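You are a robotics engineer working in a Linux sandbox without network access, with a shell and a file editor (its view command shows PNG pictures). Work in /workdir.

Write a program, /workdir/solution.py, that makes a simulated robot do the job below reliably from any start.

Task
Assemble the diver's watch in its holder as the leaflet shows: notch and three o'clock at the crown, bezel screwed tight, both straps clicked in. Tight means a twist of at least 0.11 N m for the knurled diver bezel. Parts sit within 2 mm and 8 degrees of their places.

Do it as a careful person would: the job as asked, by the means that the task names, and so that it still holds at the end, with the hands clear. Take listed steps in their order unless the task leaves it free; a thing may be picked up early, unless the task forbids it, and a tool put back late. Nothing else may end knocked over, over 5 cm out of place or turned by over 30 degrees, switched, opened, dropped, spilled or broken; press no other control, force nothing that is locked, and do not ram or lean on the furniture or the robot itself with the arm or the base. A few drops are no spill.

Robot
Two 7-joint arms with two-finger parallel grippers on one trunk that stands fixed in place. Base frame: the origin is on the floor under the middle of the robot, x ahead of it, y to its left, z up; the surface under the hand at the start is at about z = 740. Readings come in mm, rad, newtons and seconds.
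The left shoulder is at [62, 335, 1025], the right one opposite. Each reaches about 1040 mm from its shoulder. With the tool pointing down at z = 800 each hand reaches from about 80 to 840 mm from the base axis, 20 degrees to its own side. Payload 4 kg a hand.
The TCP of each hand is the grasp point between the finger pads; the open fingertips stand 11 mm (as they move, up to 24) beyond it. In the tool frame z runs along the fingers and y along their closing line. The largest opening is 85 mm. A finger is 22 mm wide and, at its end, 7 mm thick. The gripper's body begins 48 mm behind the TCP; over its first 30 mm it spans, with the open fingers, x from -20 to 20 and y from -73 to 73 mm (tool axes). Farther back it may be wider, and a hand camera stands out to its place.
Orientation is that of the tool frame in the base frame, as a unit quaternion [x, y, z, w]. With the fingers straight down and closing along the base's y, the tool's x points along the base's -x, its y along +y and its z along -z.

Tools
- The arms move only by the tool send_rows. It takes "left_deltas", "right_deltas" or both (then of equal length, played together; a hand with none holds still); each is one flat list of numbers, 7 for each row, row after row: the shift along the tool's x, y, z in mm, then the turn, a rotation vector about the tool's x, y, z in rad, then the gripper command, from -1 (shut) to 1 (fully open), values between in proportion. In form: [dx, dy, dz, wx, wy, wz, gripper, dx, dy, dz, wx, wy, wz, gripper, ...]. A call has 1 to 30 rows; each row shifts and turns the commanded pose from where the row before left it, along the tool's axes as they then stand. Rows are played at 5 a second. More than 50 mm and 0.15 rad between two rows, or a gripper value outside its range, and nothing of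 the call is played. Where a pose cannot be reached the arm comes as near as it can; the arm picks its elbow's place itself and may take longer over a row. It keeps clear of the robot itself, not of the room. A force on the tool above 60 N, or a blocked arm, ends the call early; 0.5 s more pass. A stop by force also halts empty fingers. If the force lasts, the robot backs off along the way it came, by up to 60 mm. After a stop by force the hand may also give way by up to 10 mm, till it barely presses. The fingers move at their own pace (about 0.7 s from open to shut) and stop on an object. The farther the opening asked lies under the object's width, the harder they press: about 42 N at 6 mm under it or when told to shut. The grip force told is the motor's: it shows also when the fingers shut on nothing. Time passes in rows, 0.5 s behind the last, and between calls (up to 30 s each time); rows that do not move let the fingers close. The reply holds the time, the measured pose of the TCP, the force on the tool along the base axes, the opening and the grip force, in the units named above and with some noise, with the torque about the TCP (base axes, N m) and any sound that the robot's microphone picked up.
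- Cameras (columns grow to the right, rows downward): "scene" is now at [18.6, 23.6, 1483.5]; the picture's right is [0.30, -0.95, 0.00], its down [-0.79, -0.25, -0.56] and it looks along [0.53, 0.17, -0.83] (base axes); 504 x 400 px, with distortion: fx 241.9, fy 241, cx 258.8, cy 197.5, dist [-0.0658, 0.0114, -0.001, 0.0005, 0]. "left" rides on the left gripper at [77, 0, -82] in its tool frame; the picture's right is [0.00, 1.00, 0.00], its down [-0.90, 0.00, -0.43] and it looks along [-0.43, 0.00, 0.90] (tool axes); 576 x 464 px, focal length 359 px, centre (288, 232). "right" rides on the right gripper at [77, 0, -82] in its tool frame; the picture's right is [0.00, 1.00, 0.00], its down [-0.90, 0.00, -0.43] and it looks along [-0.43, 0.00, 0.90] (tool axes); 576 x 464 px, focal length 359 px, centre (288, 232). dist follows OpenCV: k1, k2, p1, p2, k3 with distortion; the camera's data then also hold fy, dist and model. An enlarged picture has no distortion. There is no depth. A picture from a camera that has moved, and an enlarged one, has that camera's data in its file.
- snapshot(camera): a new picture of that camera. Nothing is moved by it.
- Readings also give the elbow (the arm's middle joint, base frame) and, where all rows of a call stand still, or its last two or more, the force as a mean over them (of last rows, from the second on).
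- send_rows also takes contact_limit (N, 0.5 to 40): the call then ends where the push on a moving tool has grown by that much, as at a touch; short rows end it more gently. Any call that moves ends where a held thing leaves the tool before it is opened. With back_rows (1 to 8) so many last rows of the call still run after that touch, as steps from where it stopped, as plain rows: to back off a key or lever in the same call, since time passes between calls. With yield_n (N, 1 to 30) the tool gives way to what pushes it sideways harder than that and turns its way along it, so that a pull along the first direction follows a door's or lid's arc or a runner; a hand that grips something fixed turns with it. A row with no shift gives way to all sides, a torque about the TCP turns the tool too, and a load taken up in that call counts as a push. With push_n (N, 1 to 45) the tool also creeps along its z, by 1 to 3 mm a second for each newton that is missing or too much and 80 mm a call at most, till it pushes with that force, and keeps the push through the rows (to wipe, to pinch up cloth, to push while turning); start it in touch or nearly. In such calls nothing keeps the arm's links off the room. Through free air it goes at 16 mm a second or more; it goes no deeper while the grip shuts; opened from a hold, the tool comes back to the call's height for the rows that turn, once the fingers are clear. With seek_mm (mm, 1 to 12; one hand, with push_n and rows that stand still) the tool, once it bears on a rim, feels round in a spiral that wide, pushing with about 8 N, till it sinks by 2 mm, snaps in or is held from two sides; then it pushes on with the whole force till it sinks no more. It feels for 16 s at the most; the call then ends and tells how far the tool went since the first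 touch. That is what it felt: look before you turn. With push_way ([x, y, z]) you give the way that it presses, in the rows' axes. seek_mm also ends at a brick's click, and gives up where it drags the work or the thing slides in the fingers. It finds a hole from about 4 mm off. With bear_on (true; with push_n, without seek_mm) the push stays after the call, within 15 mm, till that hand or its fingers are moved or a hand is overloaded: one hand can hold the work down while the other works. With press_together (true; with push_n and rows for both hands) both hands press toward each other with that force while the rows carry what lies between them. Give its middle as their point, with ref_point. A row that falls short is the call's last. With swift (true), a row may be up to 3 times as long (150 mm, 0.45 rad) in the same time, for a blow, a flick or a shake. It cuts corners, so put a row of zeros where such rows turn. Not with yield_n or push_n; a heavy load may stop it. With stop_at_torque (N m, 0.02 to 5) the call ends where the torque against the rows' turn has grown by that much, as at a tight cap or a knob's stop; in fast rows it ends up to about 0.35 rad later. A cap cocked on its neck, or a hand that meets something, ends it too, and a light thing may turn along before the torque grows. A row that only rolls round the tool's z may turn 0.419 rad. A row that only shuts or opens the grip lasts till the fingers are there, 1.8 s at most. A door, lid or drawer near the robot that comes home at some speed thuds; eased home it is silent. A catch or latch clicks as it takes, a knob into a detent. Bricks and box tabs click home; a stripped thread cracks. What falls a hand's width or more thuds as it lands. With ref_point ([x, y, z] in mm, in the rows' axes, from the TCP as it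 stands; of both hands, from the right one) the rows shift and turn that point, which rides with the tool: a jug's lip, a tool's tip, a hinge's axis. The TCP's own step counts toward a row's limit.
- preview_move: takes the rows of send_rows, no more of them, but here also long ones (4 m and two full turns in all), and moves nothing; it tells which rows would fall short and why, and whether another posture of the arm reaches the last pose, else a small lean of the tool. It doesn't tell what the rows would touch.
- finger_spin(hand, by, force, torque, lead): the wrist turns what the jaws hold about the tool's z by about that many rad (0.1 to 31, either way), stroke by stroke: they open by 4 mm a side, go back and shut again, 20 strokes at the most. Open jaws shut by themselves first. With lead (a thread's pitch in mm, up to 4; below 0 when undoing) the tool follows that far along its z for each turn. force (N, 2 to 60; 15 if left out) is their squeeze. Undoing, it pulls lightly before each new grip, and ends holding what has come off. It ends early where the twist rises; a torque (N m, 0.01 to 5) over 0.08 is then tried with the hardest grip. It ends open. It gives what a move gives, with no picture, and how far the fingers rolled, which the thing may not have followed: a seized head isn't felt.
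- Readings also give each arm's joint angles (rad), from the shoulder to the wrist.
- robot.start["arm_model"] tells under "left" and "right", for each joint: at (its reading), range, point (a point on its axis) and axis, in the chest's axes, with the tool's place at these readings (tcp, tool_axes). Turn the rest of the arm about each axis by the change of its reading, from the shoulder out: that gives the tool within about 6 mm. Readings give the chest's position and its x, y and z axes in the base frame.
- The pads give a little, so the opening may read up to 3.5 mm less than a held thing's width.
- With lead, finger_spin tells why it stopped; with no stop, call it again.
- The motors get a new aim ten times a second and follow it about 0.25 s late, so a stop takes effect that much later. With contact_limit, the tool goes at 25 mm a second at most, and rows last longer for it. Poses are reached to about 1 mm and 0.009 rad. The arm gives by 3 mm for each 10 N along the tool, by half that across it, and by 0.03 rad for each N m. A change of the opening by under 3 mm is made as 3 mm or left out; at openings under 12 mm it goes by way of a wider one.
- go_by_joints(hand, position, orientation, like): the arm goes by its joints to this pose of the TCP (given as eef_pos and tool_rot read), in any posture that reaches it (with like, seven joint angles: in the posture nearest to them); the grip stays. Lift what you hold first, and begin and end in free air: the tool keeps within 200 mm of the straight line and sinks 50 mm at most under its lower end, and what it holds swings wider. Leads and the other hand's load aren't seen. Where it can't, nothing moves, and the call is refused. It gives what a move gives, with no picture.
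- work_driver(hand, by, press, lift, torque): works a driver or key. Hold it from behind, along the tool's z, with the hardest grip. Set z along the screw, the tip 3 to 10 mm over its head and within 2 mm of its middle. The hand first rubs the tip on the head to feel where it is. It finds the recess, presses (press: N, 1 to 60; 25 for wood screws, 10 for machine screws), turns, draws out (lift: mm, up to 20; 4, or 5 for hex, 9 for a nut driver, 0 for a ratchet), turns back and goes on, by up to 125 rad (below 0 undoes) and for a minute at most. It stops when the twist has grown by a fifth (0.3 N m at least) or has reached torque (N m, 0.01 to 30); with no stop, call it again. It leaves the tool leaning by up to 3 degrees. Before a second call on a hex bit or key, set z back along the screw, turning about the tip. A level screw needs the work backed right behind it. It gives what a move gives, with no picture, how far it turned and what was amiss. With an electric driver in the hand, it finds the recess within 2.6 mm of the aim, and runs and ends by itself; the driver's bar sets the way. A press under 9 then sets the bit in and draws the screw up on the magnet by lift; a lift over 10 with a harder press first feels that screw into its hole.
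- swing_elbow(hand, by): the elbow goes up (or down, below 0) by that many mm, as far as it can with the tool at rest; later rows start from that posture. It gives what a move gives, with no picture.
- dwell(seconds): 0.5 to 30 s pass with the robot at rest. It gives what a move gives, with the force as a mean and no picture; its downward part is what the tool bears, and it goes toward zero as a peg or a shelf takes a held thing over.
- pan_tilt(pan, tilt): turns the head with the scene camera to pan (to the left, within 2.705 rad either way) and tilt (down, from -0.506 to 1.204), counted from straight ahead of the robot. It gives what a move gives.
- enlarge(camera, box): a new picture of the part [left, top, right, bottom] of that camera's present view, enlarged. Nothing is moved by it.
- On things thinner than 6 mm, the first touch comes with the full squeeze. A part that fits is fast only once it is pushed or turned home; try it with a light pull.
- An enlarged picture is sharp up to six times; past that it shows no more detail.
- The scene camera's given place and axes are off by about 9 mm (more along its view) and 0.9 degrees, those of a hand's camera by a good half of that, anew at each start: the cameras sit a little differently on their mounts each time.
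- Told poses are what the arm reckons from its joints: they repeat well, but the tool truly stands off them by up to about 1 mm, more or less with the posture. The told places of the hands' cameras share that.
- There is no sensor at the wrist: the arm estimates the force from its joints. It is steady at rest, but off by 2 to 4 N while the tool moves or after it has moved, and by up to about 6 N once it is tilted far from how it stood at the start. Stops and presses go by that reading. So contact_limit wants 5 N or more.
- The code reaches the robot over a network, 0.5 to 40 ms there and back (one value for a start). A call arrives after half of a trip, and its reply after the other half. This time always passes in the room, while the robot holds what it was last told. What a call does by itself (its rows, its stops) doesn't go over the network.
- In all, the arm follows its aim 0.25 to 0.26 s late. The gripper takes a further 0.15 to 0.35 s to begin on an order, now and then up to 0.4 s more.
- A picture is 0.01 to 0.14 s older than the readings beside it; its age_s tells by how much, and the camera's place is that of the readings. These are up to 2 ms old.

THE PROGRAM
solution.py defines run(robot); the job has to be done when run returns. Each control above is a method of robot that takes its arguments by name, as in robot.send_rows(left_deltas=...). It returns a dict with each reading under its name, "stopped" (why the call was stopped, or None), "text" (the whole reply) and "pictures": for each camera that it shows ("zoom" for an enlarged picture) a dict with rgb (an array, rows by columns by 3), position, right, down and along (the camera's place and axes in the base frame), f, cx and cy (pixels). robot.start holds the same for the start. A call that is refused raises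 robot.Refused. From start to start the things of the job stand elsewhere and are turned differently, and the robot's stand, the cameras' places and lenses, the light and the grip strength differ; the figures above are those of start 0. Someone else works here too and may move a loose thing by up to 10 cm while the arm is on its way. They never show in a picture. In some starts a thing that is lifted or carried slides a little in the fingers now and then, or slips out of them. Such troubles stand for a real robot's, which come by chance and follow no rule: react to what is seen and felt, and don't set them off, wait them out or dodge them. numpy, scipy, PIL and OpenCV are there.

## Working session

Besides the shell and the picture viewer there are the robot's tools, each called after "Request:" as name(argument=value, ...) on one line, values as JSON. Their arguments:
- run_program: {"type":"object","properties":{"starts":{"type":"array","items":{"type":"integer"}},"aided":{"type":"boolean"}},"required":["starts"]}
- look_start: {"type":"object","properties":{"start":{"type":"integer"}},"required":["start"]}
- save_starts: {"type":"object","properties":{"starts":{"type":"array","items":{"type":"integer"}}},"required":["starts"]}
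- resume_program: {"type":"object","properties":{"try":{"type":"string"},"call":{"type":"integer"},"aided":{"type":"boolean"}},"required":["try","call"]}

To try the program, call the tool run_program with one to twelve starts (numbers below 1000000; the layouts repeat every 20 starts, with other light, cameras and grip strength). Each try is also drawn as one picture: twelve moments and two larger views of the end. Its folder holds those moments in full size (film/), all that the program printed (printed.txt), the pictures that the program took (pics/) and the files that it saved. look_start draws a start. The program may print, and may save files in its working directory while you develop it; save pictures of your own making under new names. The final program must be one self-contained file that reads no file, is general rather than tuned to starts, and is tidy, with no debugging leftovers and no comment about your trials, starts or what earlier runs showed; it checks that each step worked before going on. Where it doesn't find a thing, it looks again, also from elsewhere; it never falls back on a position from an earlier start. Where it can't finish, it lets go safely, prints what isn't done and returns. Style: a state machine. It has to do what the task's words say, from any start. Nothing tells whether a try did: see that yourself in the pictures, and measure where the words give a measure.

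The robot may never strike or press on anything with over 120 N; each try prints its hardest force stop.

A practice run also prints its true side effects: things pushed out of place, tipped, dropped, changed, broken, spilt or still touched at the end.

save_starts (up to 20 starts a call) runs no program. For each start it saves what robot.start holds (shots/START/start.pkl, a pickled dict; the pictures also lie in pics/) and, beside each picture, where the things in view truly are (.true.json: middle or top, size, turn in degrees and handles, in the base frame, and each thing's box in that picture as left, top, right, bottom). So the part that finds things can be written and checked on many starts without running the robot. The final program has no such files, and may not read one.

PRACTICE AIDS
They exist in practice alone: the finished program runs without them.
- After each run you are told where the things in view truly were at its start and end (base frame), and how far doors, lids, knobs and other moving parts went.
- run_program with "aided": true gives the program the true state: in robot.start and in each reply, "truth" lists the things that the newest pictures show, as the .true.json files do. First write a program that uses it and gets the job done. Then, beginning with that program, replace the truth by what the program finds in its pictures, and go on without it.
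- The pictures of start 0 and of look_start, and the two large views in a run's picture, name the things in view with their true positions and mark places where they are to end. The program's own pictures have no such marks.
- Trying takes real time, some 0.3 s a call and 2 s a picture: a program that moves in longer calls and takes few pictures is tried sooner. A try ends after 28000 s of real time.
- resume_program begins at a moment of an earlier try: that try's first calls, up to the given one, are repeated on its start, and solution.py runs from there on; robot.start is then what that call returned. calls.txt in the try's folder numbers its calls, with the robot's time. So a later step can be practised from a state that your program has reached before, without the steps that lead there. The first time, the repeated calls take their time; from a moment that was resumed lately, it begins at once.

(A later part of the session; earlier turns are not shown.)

```bash
cd /workdir; head -c 28000 src/e_job.py
```

```text
# ---------------------------------------------------------------- the job

class State(Enum):
    """For each part: FIND, PICK, one way of putting it, CHECK, then perhaps one way of fastening it."""
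    FIND_HOLDER = auto()
    CALIBRATE = auto()
    SURVEY = auto()
    FIND = auto()
    STIR = auto()
    PICK = auto()
    DRAG = auto()
    SET_ASIDE = auto()
    TURN_OVER = auto()
    SET_DOWN = auto()
    SLIDE_IN = auto()
    LAY_ON = auto()
    CHECK = auto()
    FEEL = auto()
    CENTRE = auto()
    TIGHTEN = auto()
    SQUARE = auto()
    CLICK = auto()
    NEXT = auto()
    REVIEW = auto()
    NUDGE = auto()
    RECOVER = auto()
    GIVE_UP = auto()
    LEAVE = auto()
    END = auto()


@dataclass(eq=False)
class Waist:
    """A way for the fingers to close on a part, in its own frame."""
    at: tuple                    # the point between them, at the height up to which they touch it
    side: float                  # where the camera stands, square to their closing line
    width: float
    cost: float = 0.0
    ahead: float = 0.0           # how far from that point, towards the camera, their middle stands
    pitch: float = 0.0           # pitched, their corners pinch what is too flat for their ends
    spread: float = 0.0          # how far apart the points lie at which one of them touches
    proper: bool = True          # so held, the part can be taken to its seat or turned over
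    upturned: bool = False       # the fingers come from the part's underside


@dataclass(eq=False)
class Step:
    thing: Thing
    seat: tuple                  # where it belongs, in the frame of the case
    waists: list                 # the usual one first
    depth: float                 # how far below a waist the fingertips should go
    put: State
    fasten: State = State.NEXT
    proud: float = 0.0           # how far above its seat it rests until it is fastened
    inside: bool = False         # it lies inside the case, where the fingers cannot follow it
    squeeze: float = 2.8         # by how much the fingers are told to close beyond its width

    @property
    def width(self):
        return self.waists[0].width


@dataclass
class Grip:
    waist: Waist
    tool: Pose
    width: float
    grounded: bool               # the fingertips go down until they touch
    proper: bool


def diameters(width, z, first=0, sides=range(-45, 135, 15), cost=0):
    return [Waist((0, 0, z), first + side, width, cost + abs(side) / 8 + 3 * abs(ahead), ahead)
            for side in sorted(sides, key=abs) for ahead in (0, 7, -7)]


def pinches(width, z):
    return [Waist((0, 0, z), side, width, 40, pitch=45) for side in range(0, 180, 15)]


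def walls(inner, outer, z):
    """With one finger inside a ring."""
    chord = math.sqrt(inner ** 2 - 11 ** 2)
    return [Waist(turn(z=side) @ [0, sign * (outer + chord) / 2, z], side, outer - chord, 20, spread=22, proper=False)
            for side in range(0, 360, 12) for sign in (-1, 1)]


def crossways(width, taper, ys):
    return [Waist((0, y, 3.4), 90, width - taper * abs(y - ys[0]), abs(y - ys[0]) / 10) for y in ys]


def from_below(waists, z=0.0):
    return [replace(waist, at=(*waist.at[:2], z), upturned=True) for waist in waists]


def either_way(waists):
    return waists + from_below(waists)


STEPS = [
    Step(CASE, (0, 0, 0), diameters(46.3, 6.7, 90, [0]) + diameters(42.2, 11.3, cost=8) + walls(19.45, 21.1, 11.3)
         + from_below(diameters(46.3, 0, 90, range(-30, 31, 15)), 1.7), 3.7, State.SET_DOWN),
    Step(RING, (0, 0, 2), either_way(diameters(37.7, 5.25) + walls(15.1, 19, 5.25)), 3.4, State.SET_DOWN, inside=True),
    Step(MOVEMENT, (0, 0, 2.2), diameters(38, 5.5) + from_below(diameters(29, 0)), 3.4, State.SET_DOWN, inside=True),
    Step(CROWN, (19.4, 0, 0.2), [Waist((7.15, 0, 4.9), side, 8.3, side / 9, sign * ahead, proper=ahead == 9)
                                 for side, sign in ((0, 1), (180, -1)) for ahead in (9, 0, -7)]
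         + [Waist((0.25, 0, 4.9), side, 21.3, 10, ahead, proper=False) for side in (-90, 90) for ahead in (0, 7, -7)],
         3.3, State.SLIDE_IN, State.NUDGE),
    Step(DIAL_RING, (0, 0, 7.8), diameters(37.7, 2) + pinches(37.7, 2) + walls(17.1, 18.95, 2),
         3.8, State.SET_DOWN, inside=True),
    Step(CRYSTAL, (0, 0, 9.9), diameters(38.3, 2.65) + pinches(38.3, 2.65), 3.5, State.SET_DOWN, inside=True),
    Step(BEZEL, (0, 0, 6.9), either_way(diameters(46.5, 5.7) + walls(17.85, 23.3, 6.5)),
         4.2, State.LAY_ON, State.TIGHTEN, proud=1.5),
    Step(SHORT_STRAP, (0, 68.5, 2.1), crossways(23.4, 0.04, [-25.5, -14, -2, 12, -38]),
         5.4, State.LAY_ON, State.CLICK, proud=1.2, squeeze=6.5),
    Step(LONG_STRAP, (0, -81.25, 2.1), crossways(23.4, 0.036, [38.25, 24, 10, -4, -18, -32, 51]),
         5.4, State.LAY_ON, State.CLICK, proud=1.2, squeeze=5)]
CROWN_STEP = STEPS[3]
SURVEY_ORDER = [BEZEL, DIAL_RING, RING, CASE, LONG_STRAP, SHORT_STRAP, MOVEMENT, CROWN, CRYSTAL]

OUTLOOKS = [(450, 180, 1200), (380, 250, 1160), (400, 30, 1160), (560, 60, 1160), (560, 280, 1160)]
BENCH = np.array([(-260, -340), (165, 290)])          # round the holder, clear of leaflet, wall and other work
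HOLDER_HEIGHT = 24.0
STAND = -5.0                          # heights count from the holder's top
LEVELS = (STAND, -15, -24, 2, 11)     # what a part may lie on: a stand, a board, the mat, a rail, the case
CLEAR = 21.0                          # what is this far above the holder's top passes over everything
BITE, CORNER_BITE = 2.7, 1.5          # how far the fingers have to reach below a brim to hold
RIM = 11.9                            # fingertips this far above it just clear the open case
BEZEL_WIDTH, BEZEL_GRIP = 46.5, 8.6
CROWN_END, CASE_PLAY = 30.3, 1.1
MAX_TROUBLES = 8
MEETING = np.array([480.0, -50.0, TABLE_Z + 160])     # where the hands meet


class Assembly:
    def __init__(self, robot):
        self.robot, self.arm, self.helper = robot, Arm(robot, "left"), Arm(robot, "right")
        self.steps = list(STEPS)
        self.outlook = None           # from where the first wide views were taken
        self.overview = None          # those views
        self.homes = {}               # where they show each part
        self.calibrated = False
        self.holder = None            # poses in the base frame
        self.case = None
        self.part = None
        self.places = {}              # where each part may be, the likeliest first
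        self.boards = []              # (board, pose)
        self.grip = None
        self.grips_tried = []         # the tool's poses in grips that have failed
        self.held = None              # the part's pose in the tool frame while it is held
        self.lost_at = None           # about where the part was when it slipped out
        self.stray = None             # where the wide views show something that was not there at first
        self.placed = False           # the part has been let go at its seat
        self.troubles = 0             # what has gone wrong with this part so far
        self.tries = Counter()        # how often each state has been entered for this part

    def run(self, state=State.FIND_HOLDER):
        while state is not State.END:
            self.tries[state] += 1
            try:
                state = getattr(self, state.name.lower())()
            except (Trouble, self.robot.Refused) as trouble:
                print(f"{state.name}, {self.step.thing.name if self.steps else 'watch'}: {trouble}")
                self.troubles += 1
                if state in (State.GIVE_UP, State.LEAVE):
                    state = State.LEAVE if state is State.GIVE_UP else State.END
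                else:
                    state = State.GIVE_UP if self.troubles > MAX_TROUBLES else State.RECOVER

    @property
    def step(self):
        return self.steps[0]

    @property
    def seat(self):
        return (self.case or self.holder) * Pose(self.step.seat)

    @property
    def rest(self):
        """Where the part lies once it is let go, before it is fastened."""
        return self.seat.shifted(UP * self.step.proud)

    @property
    def outwards(self):
        """The way from the case to a strap's seat. It is zero for the other parts, and at the end."""
        return self.case.R[:, 1] * np.sign(self.step.seat[1] if self.steps else 0)

    @property
    def watch(self):
        """The parts that are in place, with their poses."""
        return [(step.thing, self.case * Pose(step.seat)) for step in STEPS if step not in self.steps]

    @property
    def bench(self):
        return self.holder.p[:2] + BENCH

    def relief(self):
        """The heights of all that is known, bar the part itself and the stand that it lies on."""
        bodies = [(thing.solids, pose) for thing, pose in [(HOLDER, self.holder), *self.watch]]
        bodies += [([box(-x, x, -y, y, 0, step.thing.height + 3)], pose) for step in self.steps[1:]
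                   for (x, y), pose in zip([step.thing.covers], self.places[step.thing])]
        for board, pose in self.boards:
            stands = [(solids, pose * Pose((*at, 0))) for at, solids in board.values()]
            bodies += [(BOARD, pose)] + [stand for stand in stands if math.dist(stand[1].p, self.part.p) > 5]
        return Relief(self.holder.p, bodies)

    # ------------------------------------------------------------ moving and looking

    def lowest(self, tool):
        """The height of the lowest point of the fingers and of what they hold, with the tool at a pose."""
        points = finger_ends(self.arm.width)
        if self.held is not None:
            points = np.r_[points, outline(self.step.thing.solids, self.held, UP, 3)[0]]
        return tool(points)[:, 2].min()

    def travel_over(self, goal):
        """Up, then across to above a pose of the tool, clear of everything."""
        arm, clear = self.arm, self.holder.p[2] + CLEAR
        arm.rise(clear - 1 - self.lowest(arm.aim))
        margin = 0
        if self.held is None:
            arm.opening, margin = 85.0, tip_length(0) - tip_length(arm.width)
        arm.cross_to(goal.shifted(UP * max(0, clear + margin - self.lowest(goal))))

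    def travel(self, tips, side):
        self.travel_over(self.arm.over(tips, side, 0))

    def reach_down(self, tips, side):
        """Bring the shut fingers to a point from above."""
        self.travel(tips, side)
        self.arm.open_to(0)
        self.arm.move(self.arm.over(tips, side, 0), step=5, contact_limit=12)

    def touch(self, above, side, depth):
        """The height of what the shut fingers meet under a point."""
        self.reach_down(above, side)
        if self.arm.feel(-UP, depth, 5) < 5:
            raise Trouble("the fingers met nothing")
        return self.arm.tips[2]

    def views_of(self, point, side, size):
        """Two views of a point. The hand steps aside towards the holder, and stays aside if it holds a part."""
        azimuth = self.arm.azimuth(point)
        side = azimuth + np.clip(wrap(side - azimuth), -WRIST_TURN + 10, WRIST_TURN - 10)
        axes = turn(z=side)
        across = math.copysign(40, (self.holder.p - point) @ axes[:, 1])
        views = []
        for aside in ((-45, across, 0), (0, 0, 0) if self.held is None else (-45, -across, 0)):
            self.travel(point + axes @ aside, side)
            views.append(self.arm.look(point, size))
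        return views

    def look_again(self, outlook):
        """Take wide views and seek the part in them, wherever nothing else is known to be."""
        thing, taken = self.step.thing, [(HOLDER, self.holder), *self.watch]
        taken += [(step.thing, pose) for step in self.steps[1:] for pose in self.places[step.thing][:1]]
        if thing.clear:                       # it looks much like an empty stand
            taken += [(other, pose * Pose((*at, 0))) for board, pose in self.boards
                      for other, (at, _) in board.items() if other is not thing]
        views, middle, changed = self.arm.look_down_from(outlook), [*outlook[:2], self.holder.p[2]], None
        if outlook == self.outlook:
            gone = [(step.thing, pose) for step in STEPS if step not in self.steps[1:] for pose in self.homes[step.thing]]
            changed, self.stray = changes(self.overview, views, middle, gone + self.watch)
        self.places.update(survey(views, [thing], middle, taken, self.bench, changed))
        if self.lost_at:
            self.places[thing].insert(1, self.lost_at)
            self.lost_at = None

    def inspect(self, guess):
        """The part's pose if it lies near a guess, or None. It is sought on a stand first, then lying anyhow."""
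        thing, levels = self.step.thing, self.holder.p[2] + np.array(LEVELS)
        side = self.step.waists[0].side
        if thing.round or thing.key:
            square = [pose.yaw for board, pose in self.boards if thing in board] or [self.holder.yaw]
            guess = guess.facing(self.arm.azimuth(guess.p) - side if self.arm.lean(guess.p) else square[0])
        span = 30 if self.troubles else 20
        views = self.views_of(guess([0, 0, thing.top]), guess.yaw + side, 2 * (thing.reach + span) - 10)
        pose, met = locate(views, thing, guess, span, levels[:1], [(0, 0)], self.watch)
        if self.troubles or met < 1.3 * thing.sure or pose.tilt > 4 or abs(pose.p[2] - levels[0]) > 2.5:
            pose, met = max((pose, met), locate(views, thing, guess, span, levels, [(0, 0)] + thing.leans, self.watch),
                            key=lambda result: result[1])
        if self.troubles and thing in UNDERSIDES:
            back, back_met = locate(views, UNDERSIDES[thing], guess, span, levels, [(0, 0)] + thing.leans, self.watch)
            if back_met > max(1.2 * met, thing.sure):
                return back * Pose(UP * thing.height, turn(x=180))
        if met < thing.sure:
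            return None
        level = levels[np.abs(levels - pose.p[2]).argmin()]
        if abs(level - pose.p[2]) < 2.5 and pose.tilt < 4:
            pose = fit_level(views, thing, pose.shifted(UP * (level - pose.p[2]) / 2), self.watch)[0]
            pose.p[2] = level
        if thing is CASE:
            pose = pose.facing(wrap(pose.yaw + 50, 180) - 50)
            self.travel(pose([50, 0, 0]), pose.yaw)
            if not hole_is_ahead(self.arm.look(pose([0, 0, 5]), 55), pose):
                pose = pose.facing(pose.yaw + 180)
        return pose

    def measure_case(self, views=None):
        """Find where the case stands in the play that the holder gives it."""
        views = views or self.views_of(self.holder([0, 0, 6]), self.holder.yaw, 75)
        others = dict(self.watch[1:])
        body = CLOSED_CASE if others.pop(BEZEL, None) else CASE
        if self.placed and self.case:
            others[self.step.thing] = self.rest
        pose, met = fit_level(views, body, self.case or self.holder, others.items())
        free, free_met = fit(views, body, pose, (1.5, 1.5, 2.5, 4, 4, 2), others.items())
        lifted = free_met > 1.25 * met and (free.p[2] - self.holder.p[2] > 2.2 or free.tilt > 3.5)
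        if met < CASE.sure or lifted or np.linalg.norm(pose.p - self.holder.p) > 2.5:
            raise Trouble("the case is not seated in the holder")
        self.case = pose

    def measure_hold(self):
        """Look how the part sits in the fingers now."""
        arm, thing = self.arm, self.step.thing
        self.need_hold()
        expected = arm.tool * self.held
        view = arm.look(expected([0, 0, thing.top / 2]), 2 * thing.reach + 22)
        fingertips = Pose(arm.tips, arm.tool.R)
        (pose, met), (slid, slid_met) = (fit([view], thing, expected, doubt, about=fingertips) for doubt in
                                         ((0.3, 0.15, 0.1, 0.3, 1.5, 1), (3, 0.2, 2, 0.5, 8, 5)))
        if slid_met > 1.2 * met:
            pose, met = slid, slid_met
        if met > thing.sure:
            self.held = arm.tool.inverse() * pose

    def need_hold(self):
        if not self.arm.holds:
            raise Trouble("it has slipped out of the fingers")

    def carry_to(self, target):
        """Bring the part above a pose, and return the tool's pose that puts it there."""
        self.travel_over(target * self.held.inverse())
        self.measure_hold()
        return target * self.held.inverse()

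    def let_go(self):
        self.need_hold()
        self.arm.open_to(self.grip.width + 8)
        self.held, self.placed = None, True
        return State.CHECK

    # ------------------------------------------------------------ getting ready

    def find_holder(self):
        self.helper.park()
        self.holder, self.arm.camera.mount = None, self.arm.told_mount
        self.outlook = OUTLOOKS[self.troubles % len(OUTLOOKS)]
        self.overview = self.arm.look_down_from(self.outlook)
        self.arm.camera.gain[:] = 105 / np.mean([view.raw for view in self.overview])
        places = survey(self.overview, [HOLDER], [*self.outlook[:2], TABLE_Z + HOLDER_HEIGHT], [])[HOLDER]
        if not places:
            raise Trouble("the holder is not in sight")
        self.holder = places[0]
        return State.CALIBRATE

    def calibrate(self):
        """Learn how the camera sits on the hand from views of the holder, and the height by touching it."""
        arm, first, sightings = self.arm, self.holder, []
        for side, aside in ((0, (0, 0, 70)), (0, (-60, 45, 45)), (90, (0, 0, 45)), (90, (-50, -45, 110)),
                            (-90, (0, 0, 110)), (-90, (-60, 45, 45)), (-90, (0, 0, 35))):
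            self.travel(self.holder.p + turn(z=side) @ aside, side)
            view = arm.look(self.holder([0, 0, -10]), 125)
            attitudes = [turn(z=self.holder.yaw + swing) for swing in (-3, 0, 3)]
            guesses = []
            for z in (-8, 0, 8) if len(sightings) < 3 else (0,):
                found = zip(search(view, HOLDER, self.holder([0, 0, HOLDER.top + z]), 25, attitudes), attitudes)
                (top, _), attitude = max(found, key=lambda result: result[0][1])
                guesses.append(Pose(top - UP * HOLDER.top, attitude))
            seen, met = max((fit([view], HOLDER, guess, (2, 2, 5, 1, 1, 2)) for guess in guesses),
                            key=lambda result: result[1])
            if met > HOLDER.sure:
                sightings.append((view, view.eye, seen))
                self.holder, miss = calibrate(arm.camera, arm.told_mount, first, sightings)
            if not sightings:
                raise Trouble("that is not the holder")
        if len(sightings) < 6 or miss > 0.5:
            raise Trouble("the views of the holder do not agree")
        self.holder = self.holder.level()
        higher = self.touch(self.holder.p + UP * 15, self.holder.yaw, 30) - self.holder.p[2]
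        self.holder = self.holder.shifted(UP * higher)
        arm.camera.mount = arm.camera.mount.shifted(-UP * higher)
        balance(sightings[-1][0], self.holder)
        self.calibrated, self.troubles = True, 0
        return State.SURVEY

    def survey(self):
        """Note where the first wide views show the parts, and from that where their boards lie."""
        middle = [*self.outlook[:2], self.holder.p[2]]
        self.places = survey(self.overview, SURVEY_ORDER, middle, [(HOLDER, self.holder)], self.bench)
        poses = [board_under(self.places, board, self.holder.p[2] + STAND) for board in BOARDS]
        self.boards = [(board, pose) for board, pose in zip(BOARDS, poses) if pose]
        for board, pose in self.boards:
            for thing, (at, _) in board.items():
                self.places[thing].sort(key=lambda place: math.dist(place.p, pose((*at, 0))) > 20)
        self.homes = {thing: places[:1] for thing, places in self.places.items()}
        return State.FIND

    # ------------------------------------------------------------ one part

    def find(self):
        step, self.placed = self.step, False
        for outlook in [None, *OUTLOOKS]:
            if outlook:
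                self.look_again(outlook)
            while self.places[step.thing]:
                self.part = self.inspect(self.places[step.thing].pop(0))
                if self.part:
                    self.places[step.thing].insert(0, self.part)
                    near = math.dist(self.part.p[:2], self.seat.p[:2]) < 5
                    self.placed = near and (self.tries[State.CENTRE] < 4 if step.inside else not self.tries[State.CHECK])
                    return State.CHECK if self.placed else State.PICK
            if self.stray is not None and outlook and self.tries[State.STIR] < 3:
                return State.STIR
        print(f"The {step.thing.name} is nowhere to be seen.")
        return State.GIVE_UP

    def stir(self):
        """What looks like no part may be one that stands on end: sweep over that place to make it lie down."""
        spot, self.stray = self.stray, None
        self.part = Pose(spot)
        relief, first = self.relief(), -90 + 45 * self.tries[State.STIR]
        spot = on_level(np.array(self.outlook), spot, relief.under(spot) + 5)
        if (spot[:2] > self.bench[0]).all() and (spot[:2] < self.bench[1]).all():
            lane = faces([box(-15, 15, -30, 30, 0, 0)], 1)
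            heights = {side: max(relief.under(Pose(spot, turn(z=side))(lane)).max() + 2, spot[2] + 7)
                       for side in range(first - 90, first + 90, 15)}
            side = min(heights, key=lambda side: heights[side] + abs(side - first) / 50)
            across = turn(z=side) @ [0, 20, 0]
            self.reach_down([*(spot - across)[:2], heights[side]], side)
            self.arm.shift(2 * across, step=5, contact_limit=6, may_stop=True)
        return State.FIND

    def grips(self, part, relief):
        """The ways to take the part that leave room for the fingers, each with its cost."""
        arm, step, azimuth = self.arm, self.step, self.arm.azimuth(part.p)
        for waist in step.waists:
            if waist.upturned != part.upturned:
                continue
            along, across, _ = (part.R @ turn(z=waist.side)).T
            side = math.degrees(math.atan2(across[1], across[0])) - 90
            swing = wrap(side - azimuth - 90, 180) + 90 if waist.pitch else wrap(side - azimuth)
            if not (45 < swing < 110 if waist.pitch else abs(swing) < WRIST_TURN):
                continue
            side, awkward = azimuth + swing, abs(swing - 75) / 5 if waist.pitch else max(0, abs(swing) - 120) / 2
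            slope = abs(across[2]) + abs(along[2]) * waist.spread / waist.width
            tips = part(waist.at) + turn(z=side) @ [waist.ahead, 0, -step.depth - slope * waist.width / 2]
            width = waist.width * math.hypot(*across[:2])
            tool = arm.over(tips, side, width, waist.pitch)
            ends = tool(finger_ends(width, 9))
            higher = max(0.0, (relief.under(ends) - ends[:, 2]).max())
            if step.depth - higher < (CORNER_BITE if waist.pitch else BITE) or slope > (0.2 if width > 30 else 1):
                continue
            proper = waist.proper and slope < 0.08 and part.tilt < (20 if step.thing is CROWN else 6)
            tried = sum(math.dist(tool.p, other.p) < 8 and abs(wrap(tool.yaw - other.yaw, 180)) < 25
                        for other in self.grips_tried)
            cost = waist.cost + awkward + 100 * slope + 4 * higher + 60 * (not proper) + 100 * tried
            yield cost, Grip(waist, tool.shifted(UP * higher), width, higher > 0, proper)

    def pick(self):
        arm, step, part = self.arm, self.step, self.part
        cost, grip = min(self.grips(part, self.relief()), key=lambda option: option[0], default=(math.inf, None))
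        if cost > 200:
            return State.DRAG
        self.grip, waist = grip, grip.waist
        self.grips_tried.append(grip.tool)
        self.travel_over(grip.tool)
        arm.open_to(grip.width + 9)
        arm.move(grip.tool.shifted(UP * 5), step=5, contact_limit=8)
        arm.land(grip.tool.shifted(UP * 0.6 * grip.grounded))
        if grip.grounded:
            arm.shift(-UP * SMALL_STEP)
        arm.open_to(grip.width - step.squeeze)
        if not arm.holds or arm.width > grip.width + 2.5:
            raise Trouble("the fingers did not get hold of it")
        self.grips_tried, arm.heard = [], ""
        if step.thing.round and not step.thing.key and grip.proper:
            part = part.facing(grip.tool.yaw + (self.seat.yaw - arm.azimuth(self.seat.p) - 75 if waist.pitch else 0))
        self.held = arm.tool.inverse() * part
        if part.upturned or not grip.proper:
            return State.TURN_OVER if grip.proper else State.SET_ASIDE
        square = turn(x=-math.degrees(math.asin(self.held.R[1, 2]))) @ self.held.R
        self.held = Pose(self.held(waist.at) * [1, 0, 1] - square @ waist.at, square)
        return step.put

    def drag(self):
        """Draw a part that is hemmed in to where the fingers have room, with their tips on it or in its hole."""
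        arm, thing, relief = self.arm, self.step.thing, self.relief()
        heights = outline(thing.solids, self.part, UP, 3)[0][:, 2]
        flat = Pose([*self.part.p[:2], heights.min()], turn(z=self.part.yaw))
        body, shares = flat(faces(thing.solids + flat_ring(0, 14, 0), 2)), np.linspace(0.2, 1, 8)[:, None, None]
        ways = [turn(z=bearing) @ [length, 0, 0] for length in range(20, 80, 10) for bearing in range(0, 360, 15)]
        ways.sort(key=lambda way: np.linalg.norm(way) + 300 * np.abs(relief.under(body + shares * way) - flat.p[2]).mean())
        way = next((way for way in ways if any(self.grips(flat.shifted(way - 7 * unit(way)), relief))), None)
        if way is None or self.tries[State.DRAG] > 3:
            raise Trouble("there is no room for the fingers")
        above = [*flat.p[:2], heights.max() + 5]
        if self.touch(above, wrap(math.degrees(math.atan2(way[1], way[0])) + 45, 180) - 45, 30) < flat.p[2] + 1:
            arm.relax()
        arm.shift(way, step=4, may_stop=True, contact_limit=20)
        self.places[thing], self.grips_tried = [flat.shifted(way)], []
        return State.FIND

    def free_spot(self, hand, tool, part):
        """The shift that takes a part, held by a tool, to the nearest place where it lies flat and can be taken again."""
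        step, relief, flat = self.step, self.relief(), part.level()
        (half_x, half_y), (x, y, _) = np.add(step.thing.covers, 5), step.waists[0].at
        needed = np.r_[flat(faces([box(-half_x, half_x, -half_y, half_y, 0, 0), Tube(0, step.width / 2 + 20, 0, 0, (x, y))], 2)),
                       tool(finger_ends(hand.width, 12))] - part.p
        x, y = grid(self.holder.p[0] - 110, self.holder.p[0] + 130, self.holder.p[1] - 260, self.holder.p[1] + 220, 6)
        heights = relief.under(np.c_[x, y][:, None] + needed[:, :2])
        spots = np.c_[x, y, heights.max(1)]
        costs = np.linalg.norm(spots - part.p, axis=1) + [20 * (abs(self.arm.lean(spot)) + abs(hand.lean(spot))) for spot in spots]
        lowest = outline(step.thing.solids, part, UP, 3)[0][:, 2].min()
        costs += 1000 * np.ptp(heights, axis=1) + 300 * (spots[:, 2] == TABLE_Z)
        return spots[costs.argmin()] - [*part.p[:2], lowest]

    def lay_down(self, hand, tool, part):
        """Take a part, held as by that tool, to a free place, lower it until it bears, and let go."""
        shift = self.free_spot(hand, tool, part)
        goal = tool.shifted(shift + UP * 7)
        hand.rise(self.holder.p[2] + CLEAR + 5 - hand.tips[2])
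        hand.cross_to(goal.shifted(UP * 45))
        hand.move(goal, step=5, contact_limit=8)
        hand.feel(-UP, 25, 2.5)
        hand.relax()
        hand.open_to(hand.width + 9)
        self.places[self.step.thing] = [part.level().shifted(shift)]

    def set_aside(self):
        """Lay a part that leant or was hemmed in on a free place, to take it properly from there."""
        self.arm.rise(self.holder.p[2] + CLEAR - self.lowest(self.arm.aim))
        self.lay_down(self.arm, self.grip.tool, se
```

```bash
cd /workdir; tail -c +27800 src/e_job.py
```

```text
leant or was hemmed in on a free place, to take it properly from there."""
        self.arm.rise(self.holder.p[2] + CLEAR - self.lowest(self.arm.aim))
        self.lay_down(self.arm, self.grip.tool, self.part)
        self.held = None
        if self.tries[State.SET_ASIDE] > 2:
            raise Trouble("it does not come to lie flat")
        return State.FIND

    def second_grip(self):
        """Where the other hand can take the held part from the far side: a tool pose in the part's frame, and the width."""
        step, fingertips, options = self.step, self.held.local([0, 0, tip_length(self.arm.width)]), []
        for waist, half_turn in itertools.product(step.waists, (0, 180)):
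            if waist.upturned != self.grip.waist.upturned and waist.proper and not (waist.ahead or waist.pitch):
                axes = turn(z=waist.side + half_turn) @ (np.eye(3) if waist.upturned else DOWN)
                tool = Pose(waist.at, axes) * Pose((0, 0, step.depth - tip_length(waist.width)))
                theirs, ours = (self.held * tool)(finger_ends(waist.width, 12)), finger_ends(self.arm.width, 12)
                gap = cdist(theirs, ours).min()
                options.append((min(gap, 15) + (self.arm.aim * self.held * tool).R[0, 0], tool, waist.width))
        return max(options, key=lambda option: option[0])[1:]

    def hand_over(self):
        """Hold the part out to the other hand, which takes it from the far side. Returns its pose in that hand."""
        arm, helper = self.arm, self.helper
        arm.cross_to(Pose(MEETING, turn(z=-90) @ turn(y=-90) @ DOWN @ turn(z=-45)))
        self.need_hold()
        taking, width = self.second_grip()
        goal, helper.opening = arm.tool * self.held * taking, width + 12
        helper.cross_to(goal * Pose((0, 0, -90)))
        helper.move(goal * Pose((0, 0, -10)), step=10)
        helper.feel(goal.R[:, 2], 11, 3)
        helper.open_to(width - self.step.squeeze - 2)
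        if not helper.holds:
            helper.open_to(width + 12)
            raise Trouble("the other hand did not get hold of it")
        arm.open_to(arm.width + 12)
        self.held = None
        return taking.inverse()

    def turn_over(self):
        """Pass the part to the other hand, which then has it right way up, and have that lay it down."""
        arm, helper = self.arm, self.helper
        self.travel_over(arm.waiting_by(MEETING))
        try:
            helper.cross_to(helper.waiting_by(MEETING))
            held = self.hand_over()
        finally:
            arm.stand_up(MEETING)
            helper.stand_up(MEETING)
        try:
            self.lay_down(helper, helper.aim, helper.aim * held)
        finally:
            helper.open_to(helper.width + 9)
            helper.park()
        return State.FIND

    def set_down(self):
        """Lower the part as far as the fingers can go with it, and let it drop the rest."""
        arm, step = self.arm, self.step
        goal = self.carry_to(self.seat.shifted(UP * 0.3))
        if step.inside:
            tips = goal([(*at, tip_length(arm.width)) for at in corners(11, arm.width / 2)])
            goal = goal.shifted(UP * max(0, self.holder.p[2] + RIM - tips[:, 2].min()))
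        arm.move(goal.shifted(UP * 8), step=6, rest=0)
        arm.land(goal)
        return self.let_go()

    def slide_in(self):
        """Line the crown's stem up with the hole, and push it in until the knob meets the case."""
        arm, outwards, run_up = self.arm, self.case.R[:, 0], 17.5
        goal = self.carry_to(self.seat.shifted(outwards * run_up))
        arm.move(goal.shifted(3 * outwards), step=5, contact_limit=12)
        arm.land(goal, back=outwards)
        arm.feel(-outwards, run_up + 4, 3.5)
        if self.seat.local((arm.tool * self.held).p)[0] > 1.5:
            arm.move(goal.shifted(3 * outwards), step=4)
            raise Trouble("the stem does not go into its hole")
        arm.shift(outwards * ((arm.tool.p - arm.aim.p) @ outwards - 0.5), step=4)
        return self.let_go()

    def lay_on(self):
        """Lower the part until it bears on the case. A strap comes in at a slant, past the bezel's edge."""
        arm = self.arm
        back = unit(UP + 0.3 * self.outwards)
        above, width = self.rest.shifted(5 * back), arm.width
        goal = self.carry_to(above)
        arm.move(goal.shifted(5 * back), step=6, rest=0)
        arm.land(goal, back=back, askew=0.35)
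        if arm.width > width + 2:             # squashed rubber has sprung back
            self.measure_hold()
            arm.land(above * self.held.inverse(), back=back, askew=0.35)
        arm.feel(-back, 9, 3)
        at = self.grip.waist.at
        if self.rest.local(arm.tool(self.held(at)))[2] - at[2] > 1.2:
            raise Trouble("it catches on the case")
        arm.relax()
        return self.let_go()

    def check(self):
        """Look whether the part has come to rest at its seat."""
        step = self.step
        views = self.views_of((self.seat.p + self.holder.p) / 2 + UP * 6, self.holder.yaw, 70 + math.hypot(*step.seat[:2]))
        self.places[step.thing].insert(0, self.seat)
        try:
            self.measure_case(views)
        finally:
            self.placed = False
        if step.thing is CASE or step.thing.clear:
            return State.FEEL if step.thing.clear else State.NEXT
        self.part, met = find_near(views, step.thing, self.rest, (1, 0, 0) if step.thing is CROWN else UP, self.watch)
        off = self.rest.inverse() * self.part
        if met < step.thing.sure:
            raise Trouble("it is not at its seat")
        if step.thing is CROWN:
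            self.placed = math.hypot(*off.p[1:]) < 3
        else:
            self.placed = np.linalg.norm(off.p) < (1.8 if step.inside else 2.5) and off.tilt < 3.5 and abs(off.yaw) < 6
        if not self.placed:
            if not step.inside or self.tries[State.CENTRE] > 3:
                raise Trouble("it lies askew")
            self.placed = True
            return State.CENTRE
        if step.fasten is State.CLICK and not self.is_square and self.tries[State.SQUARE] < 5:
            return State.SQUARE
        if step.fasten is State.CLICK and abs(off.yaw) > 0.6 + 0.12 * self.tries[State.CENTRE]:
            return State.CENTRE
        return step.fasten

    def feel(self):
        """The clear crystal cannot be told from the rings under it, so feel whether it is there, and how high."""
        top = self.seat([0, 0, self.step.thing.top])
        if self.touch(top + UP * 8.5, self.holder.yaw, 11.4) < top[2] + 0.7:
            return State.NEXT
        if self.tries[State.CENTRE] > 5:
            raise Trouble("it lies askew")
        self.part, self.placed = self.seat.shifted(turn(z=90 * self.tries[State.CENTRE])[:, 0]), True
        return State.CENTRE

    def centre(self):
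        """Close the fingers round the part's seat: that lines up a strap, and makes a part drop in from the rim."""
        arm, step, off = self.arm, self.step, self.part.p - self.case.p
        if step.inside:
            side = wrap(math.degrees(math.atan2(off[1], off[0])) + 90 + 45, 180) - 45
            tips, width, room = self.case([0, 0, RIM]), step.width, 40
        else:
            tips, side, width, room = self.seat.p + 15 * self.outwards - UP, self.case.yaw + 90, 20.5, 11
        self.travel(tips, side)
        arm.open_to(width + room)
        arm.move(arm.over(tips + UP * 5, side, width), step=5, contact_limit=12)
        arm.land(arm.over(tips, side, width))
        arm.open_to(width)
        arm.open_to(width + 8)
        return State.CHECK

    def tighten(self):
        """Screw the bezel down in strokes that keep clear of the crown, until it takes a firm twist."""
        arm, step, tips = self.arm, self.step, self.case([0, 0, BEZEL_GRIP])
        start, end = (arm.over(tips, self.holder.yaw + swing, step.width) for swing in (48, -48))
        self.travel(tips, start.yaw)
        snug, idle = False, []
        for _ in range(24):
            arm.open_to(step.width + 8)
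            idle.append(arm.twist)
            arm.land(start, within=0.5)
            idle.append(arm.twist)
            if not snug:
                arm.open_to(step.width - step.squeeze - 0.7)
                snug = arm.move(end, turn_step=5.7, may_stop=True, stop_at_torque=0.2)
                continue
            arm.open_to(step.width - 10)
            twists = [0] * 8                  # a single reading is too noisy to go by
            for angle in range(3, 96, 3):
                arm.move(Pose(start.p, turn(z=-angle) @ start.R), rest=2)
                twists.append(arm.twist - np.mean(idle))
                if np.mean(twists[-3:]) > 0.28 or np.mean(twists[-8:]) > 0.22:
                    arm.move(Pose(start.p, turn(z=4.5 - angle) @ start.R))
                    arm.open_to(step.width + 8)
                    return State.NEXT
            snug = False
        raise Trouble("the bezel does not get tight")

    @property
    def is_square(self):
        """The case stands straight, and against the pins opposite the next strap, so that a click cannot turn it."""
        return (abs(wrap(self.case.yaw - self.holder.yaw)) < 0.7
                and math.dist(self.case.p, self.holder.p - CASE_PLAY * self.outwards) < 0.7)

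    def square(self):
        """Take the watch by its bezel and set it straight in the play that the holder gives it."""
        arm = self.arm
        self.measure_case()
        for _ in range(3):
            if self.is_square:
                break
            tips = self.holder([0, 0, BEZEL_GRIP]) - (CASE_PLAY + 1.5) * self.outwards
            arm.open_to(BEZEL_WIDTH + 8)
            arm.land(arm.over(self.case([0, 0, BEZEL_GRIP]), self.case.yaw, BEZEL_WIDTH))
            arm.open_to(BEZEL_WIDTH - 3)
            arm.move(arm.over(tips, self.holder.yaw, BEZEL_WIDTH))
            arm.open_to(BEZEL_WIDTH + 8)
            self.measure_case()
        return State.NUDGE if not self.steps else State.CHECK if self.placed else State.FIND

    def click(self):
        """Press the strap's end down between the lugs, leaning on the bezel so that the case cannot tip."""
        arm, side, outwards, across = self.arm, self.case.yaw + 90, self.outwards, self.case.R[:, 0]
        above, slant = self.case.p + outwards * 36 + UP * 10, 0.35 + 0.1 * min(self.tries[State.CLICK], 3)
        self.reach_down(above + UP * 3, side)
        arm.land(arm.over(above, side, 0))
        arm.move(rest=2)
        first, idle, push = arm.tips, arm.force, np.zeros(3)
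        for _ in range(18):
            if "snap" in arm.heard or push[2] > 46:
                break
            inwards = np.clip((max(5, slant * (push[2] + 4)) - push @ outwards) / 1.5, -2, 3)
            aside = np.clip((0.25 * push + 2.5 * (first - arm.tips)) @ across, -1, 1)     # a drag would turn the case
            arm.shift(-UP * SMALL_STEP - outwards * inwards + across * aside, rest=2)
            push = arm.force - idle
        arm.move(Pose(arm.tool.p + outwards, arm.aim.R), step=4)
        if "snap" not in arm.heard:
            self.placed = False
            raise Trouble("it does not click in")
        return State.NEXT

    def next(self):
        self.steps.pop(0)
        self.placed, self.troubles, self.tries, self.grips_tried, self.stray = False, 0, Counter(), [], None
        return State.SQUARE if BEZEL in dict(self.watch) else State.FIND

    # ------------------------------------------------------------ the whole watch

    def nudge(self):
        """Push the crown home with the edge of the shut fingers, and draw back slowly so that it does not sag."""
        arm, outwards = self.arm, self.case.R[:, 0]
        home = self.case([CROWN_END + 11, 0, 2])
        self.reach_down(home + 14 * outwards, self.case.yaw)
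        goal = arm.over(home, self.case.yaw, 0)
        arm.move(goal.shifted(3 * outwards), step=2.5)
        arm.feel(-outwards, 14, 5)
        out = self.holder.local(arm.tips)[0] - 11 - CROWN_END + CASE_PLAY
        arm.move(goal.shifted(3 * outwards), step=0.4, rest=2)
        if out < -3:
            self.steps, self.placed = self.steps or [CROWN_STEP], False
            raise Trouble("the crown is not in the case")
        if out > 1.5:
            raise Trouble("the crown does not go home")
        self.measure_case()
        return State.NEXT if self.steps else State.REVIEW

    def review(self):
        """Nothing holds the crown in, so look whether it has stayed."""
        views = self.views_of(self.holder([10, 0, 6]), self.holder.yaw, 80)
        self.measure_case(views)
        others = dict(self.watch)
        seat = others.pop(CROWN)
        crown, met = find_near(views, CROWN, seat, (1, 0, 0), others.items())
        if met < CROWN.sure or np.linalg.norm(crown.p - seat.p) > 1.5:
            raise Trouble("the crown is not at its seat")
        print("The watch is assembled.")
        return State.LEAVE

    # ------------------------------------------------------------ trouble and ending

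    def recover(self):
        """Get the hand free, and choose where to take up the work again."""
        arm = self.arm
        behind = arm.set_out - arm.tool.p
        arm.relax()
        if not self.calibrated:
            return State.FIND_HOLDER
        if not self.steps:
            return State.NUDGE
        if self.held is not None and arm.holds:
            if self.case and self.grip.proper:
                self.measure_case()
            return self.step.put if self.grip.proper else State.SET_ASIDE
        if self.held is not None:
            late = unit(behind) * min(35, np.linalg.norm(behind))       # a loss is noticed a moment later
            self.lost_at, self.held = (arm.tool * self.held).level().shifted(late), None
            self.lost_at.p[2] = self.holder.p[2] + STAND
            self.places[self.step.thing] = []
            self.placed = self.step.thing.clear                         # if it lies on the case, only touch tells
        arm.open_to(max(arm.opening, self.step.width + 8))
        arm.unwind()
        return State.CHECK if self.placed else State.FIND

    def give_up(self):
        """Put back what the hand holds."""
        arm = self.arm
        print("Not done:", ", ".join(step.thing.name for step in self.steps) or "the last look at the crown")
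        arm.relax()
        if self.held is not None and arm.holds:
            arm.move(self.carry_to(self.part), step=4, may_stop=True, contact_limit=8)
        return State.LEAVE

    def leave(self):
        arm = self.arm
        arm.open_to(max(arm.opening, arm.width + 8))
        arm.rise(TABLE_Z + 170 - arm.tips[2])
        return State.END


def run(robot):
    Assembly(robot).run()
```

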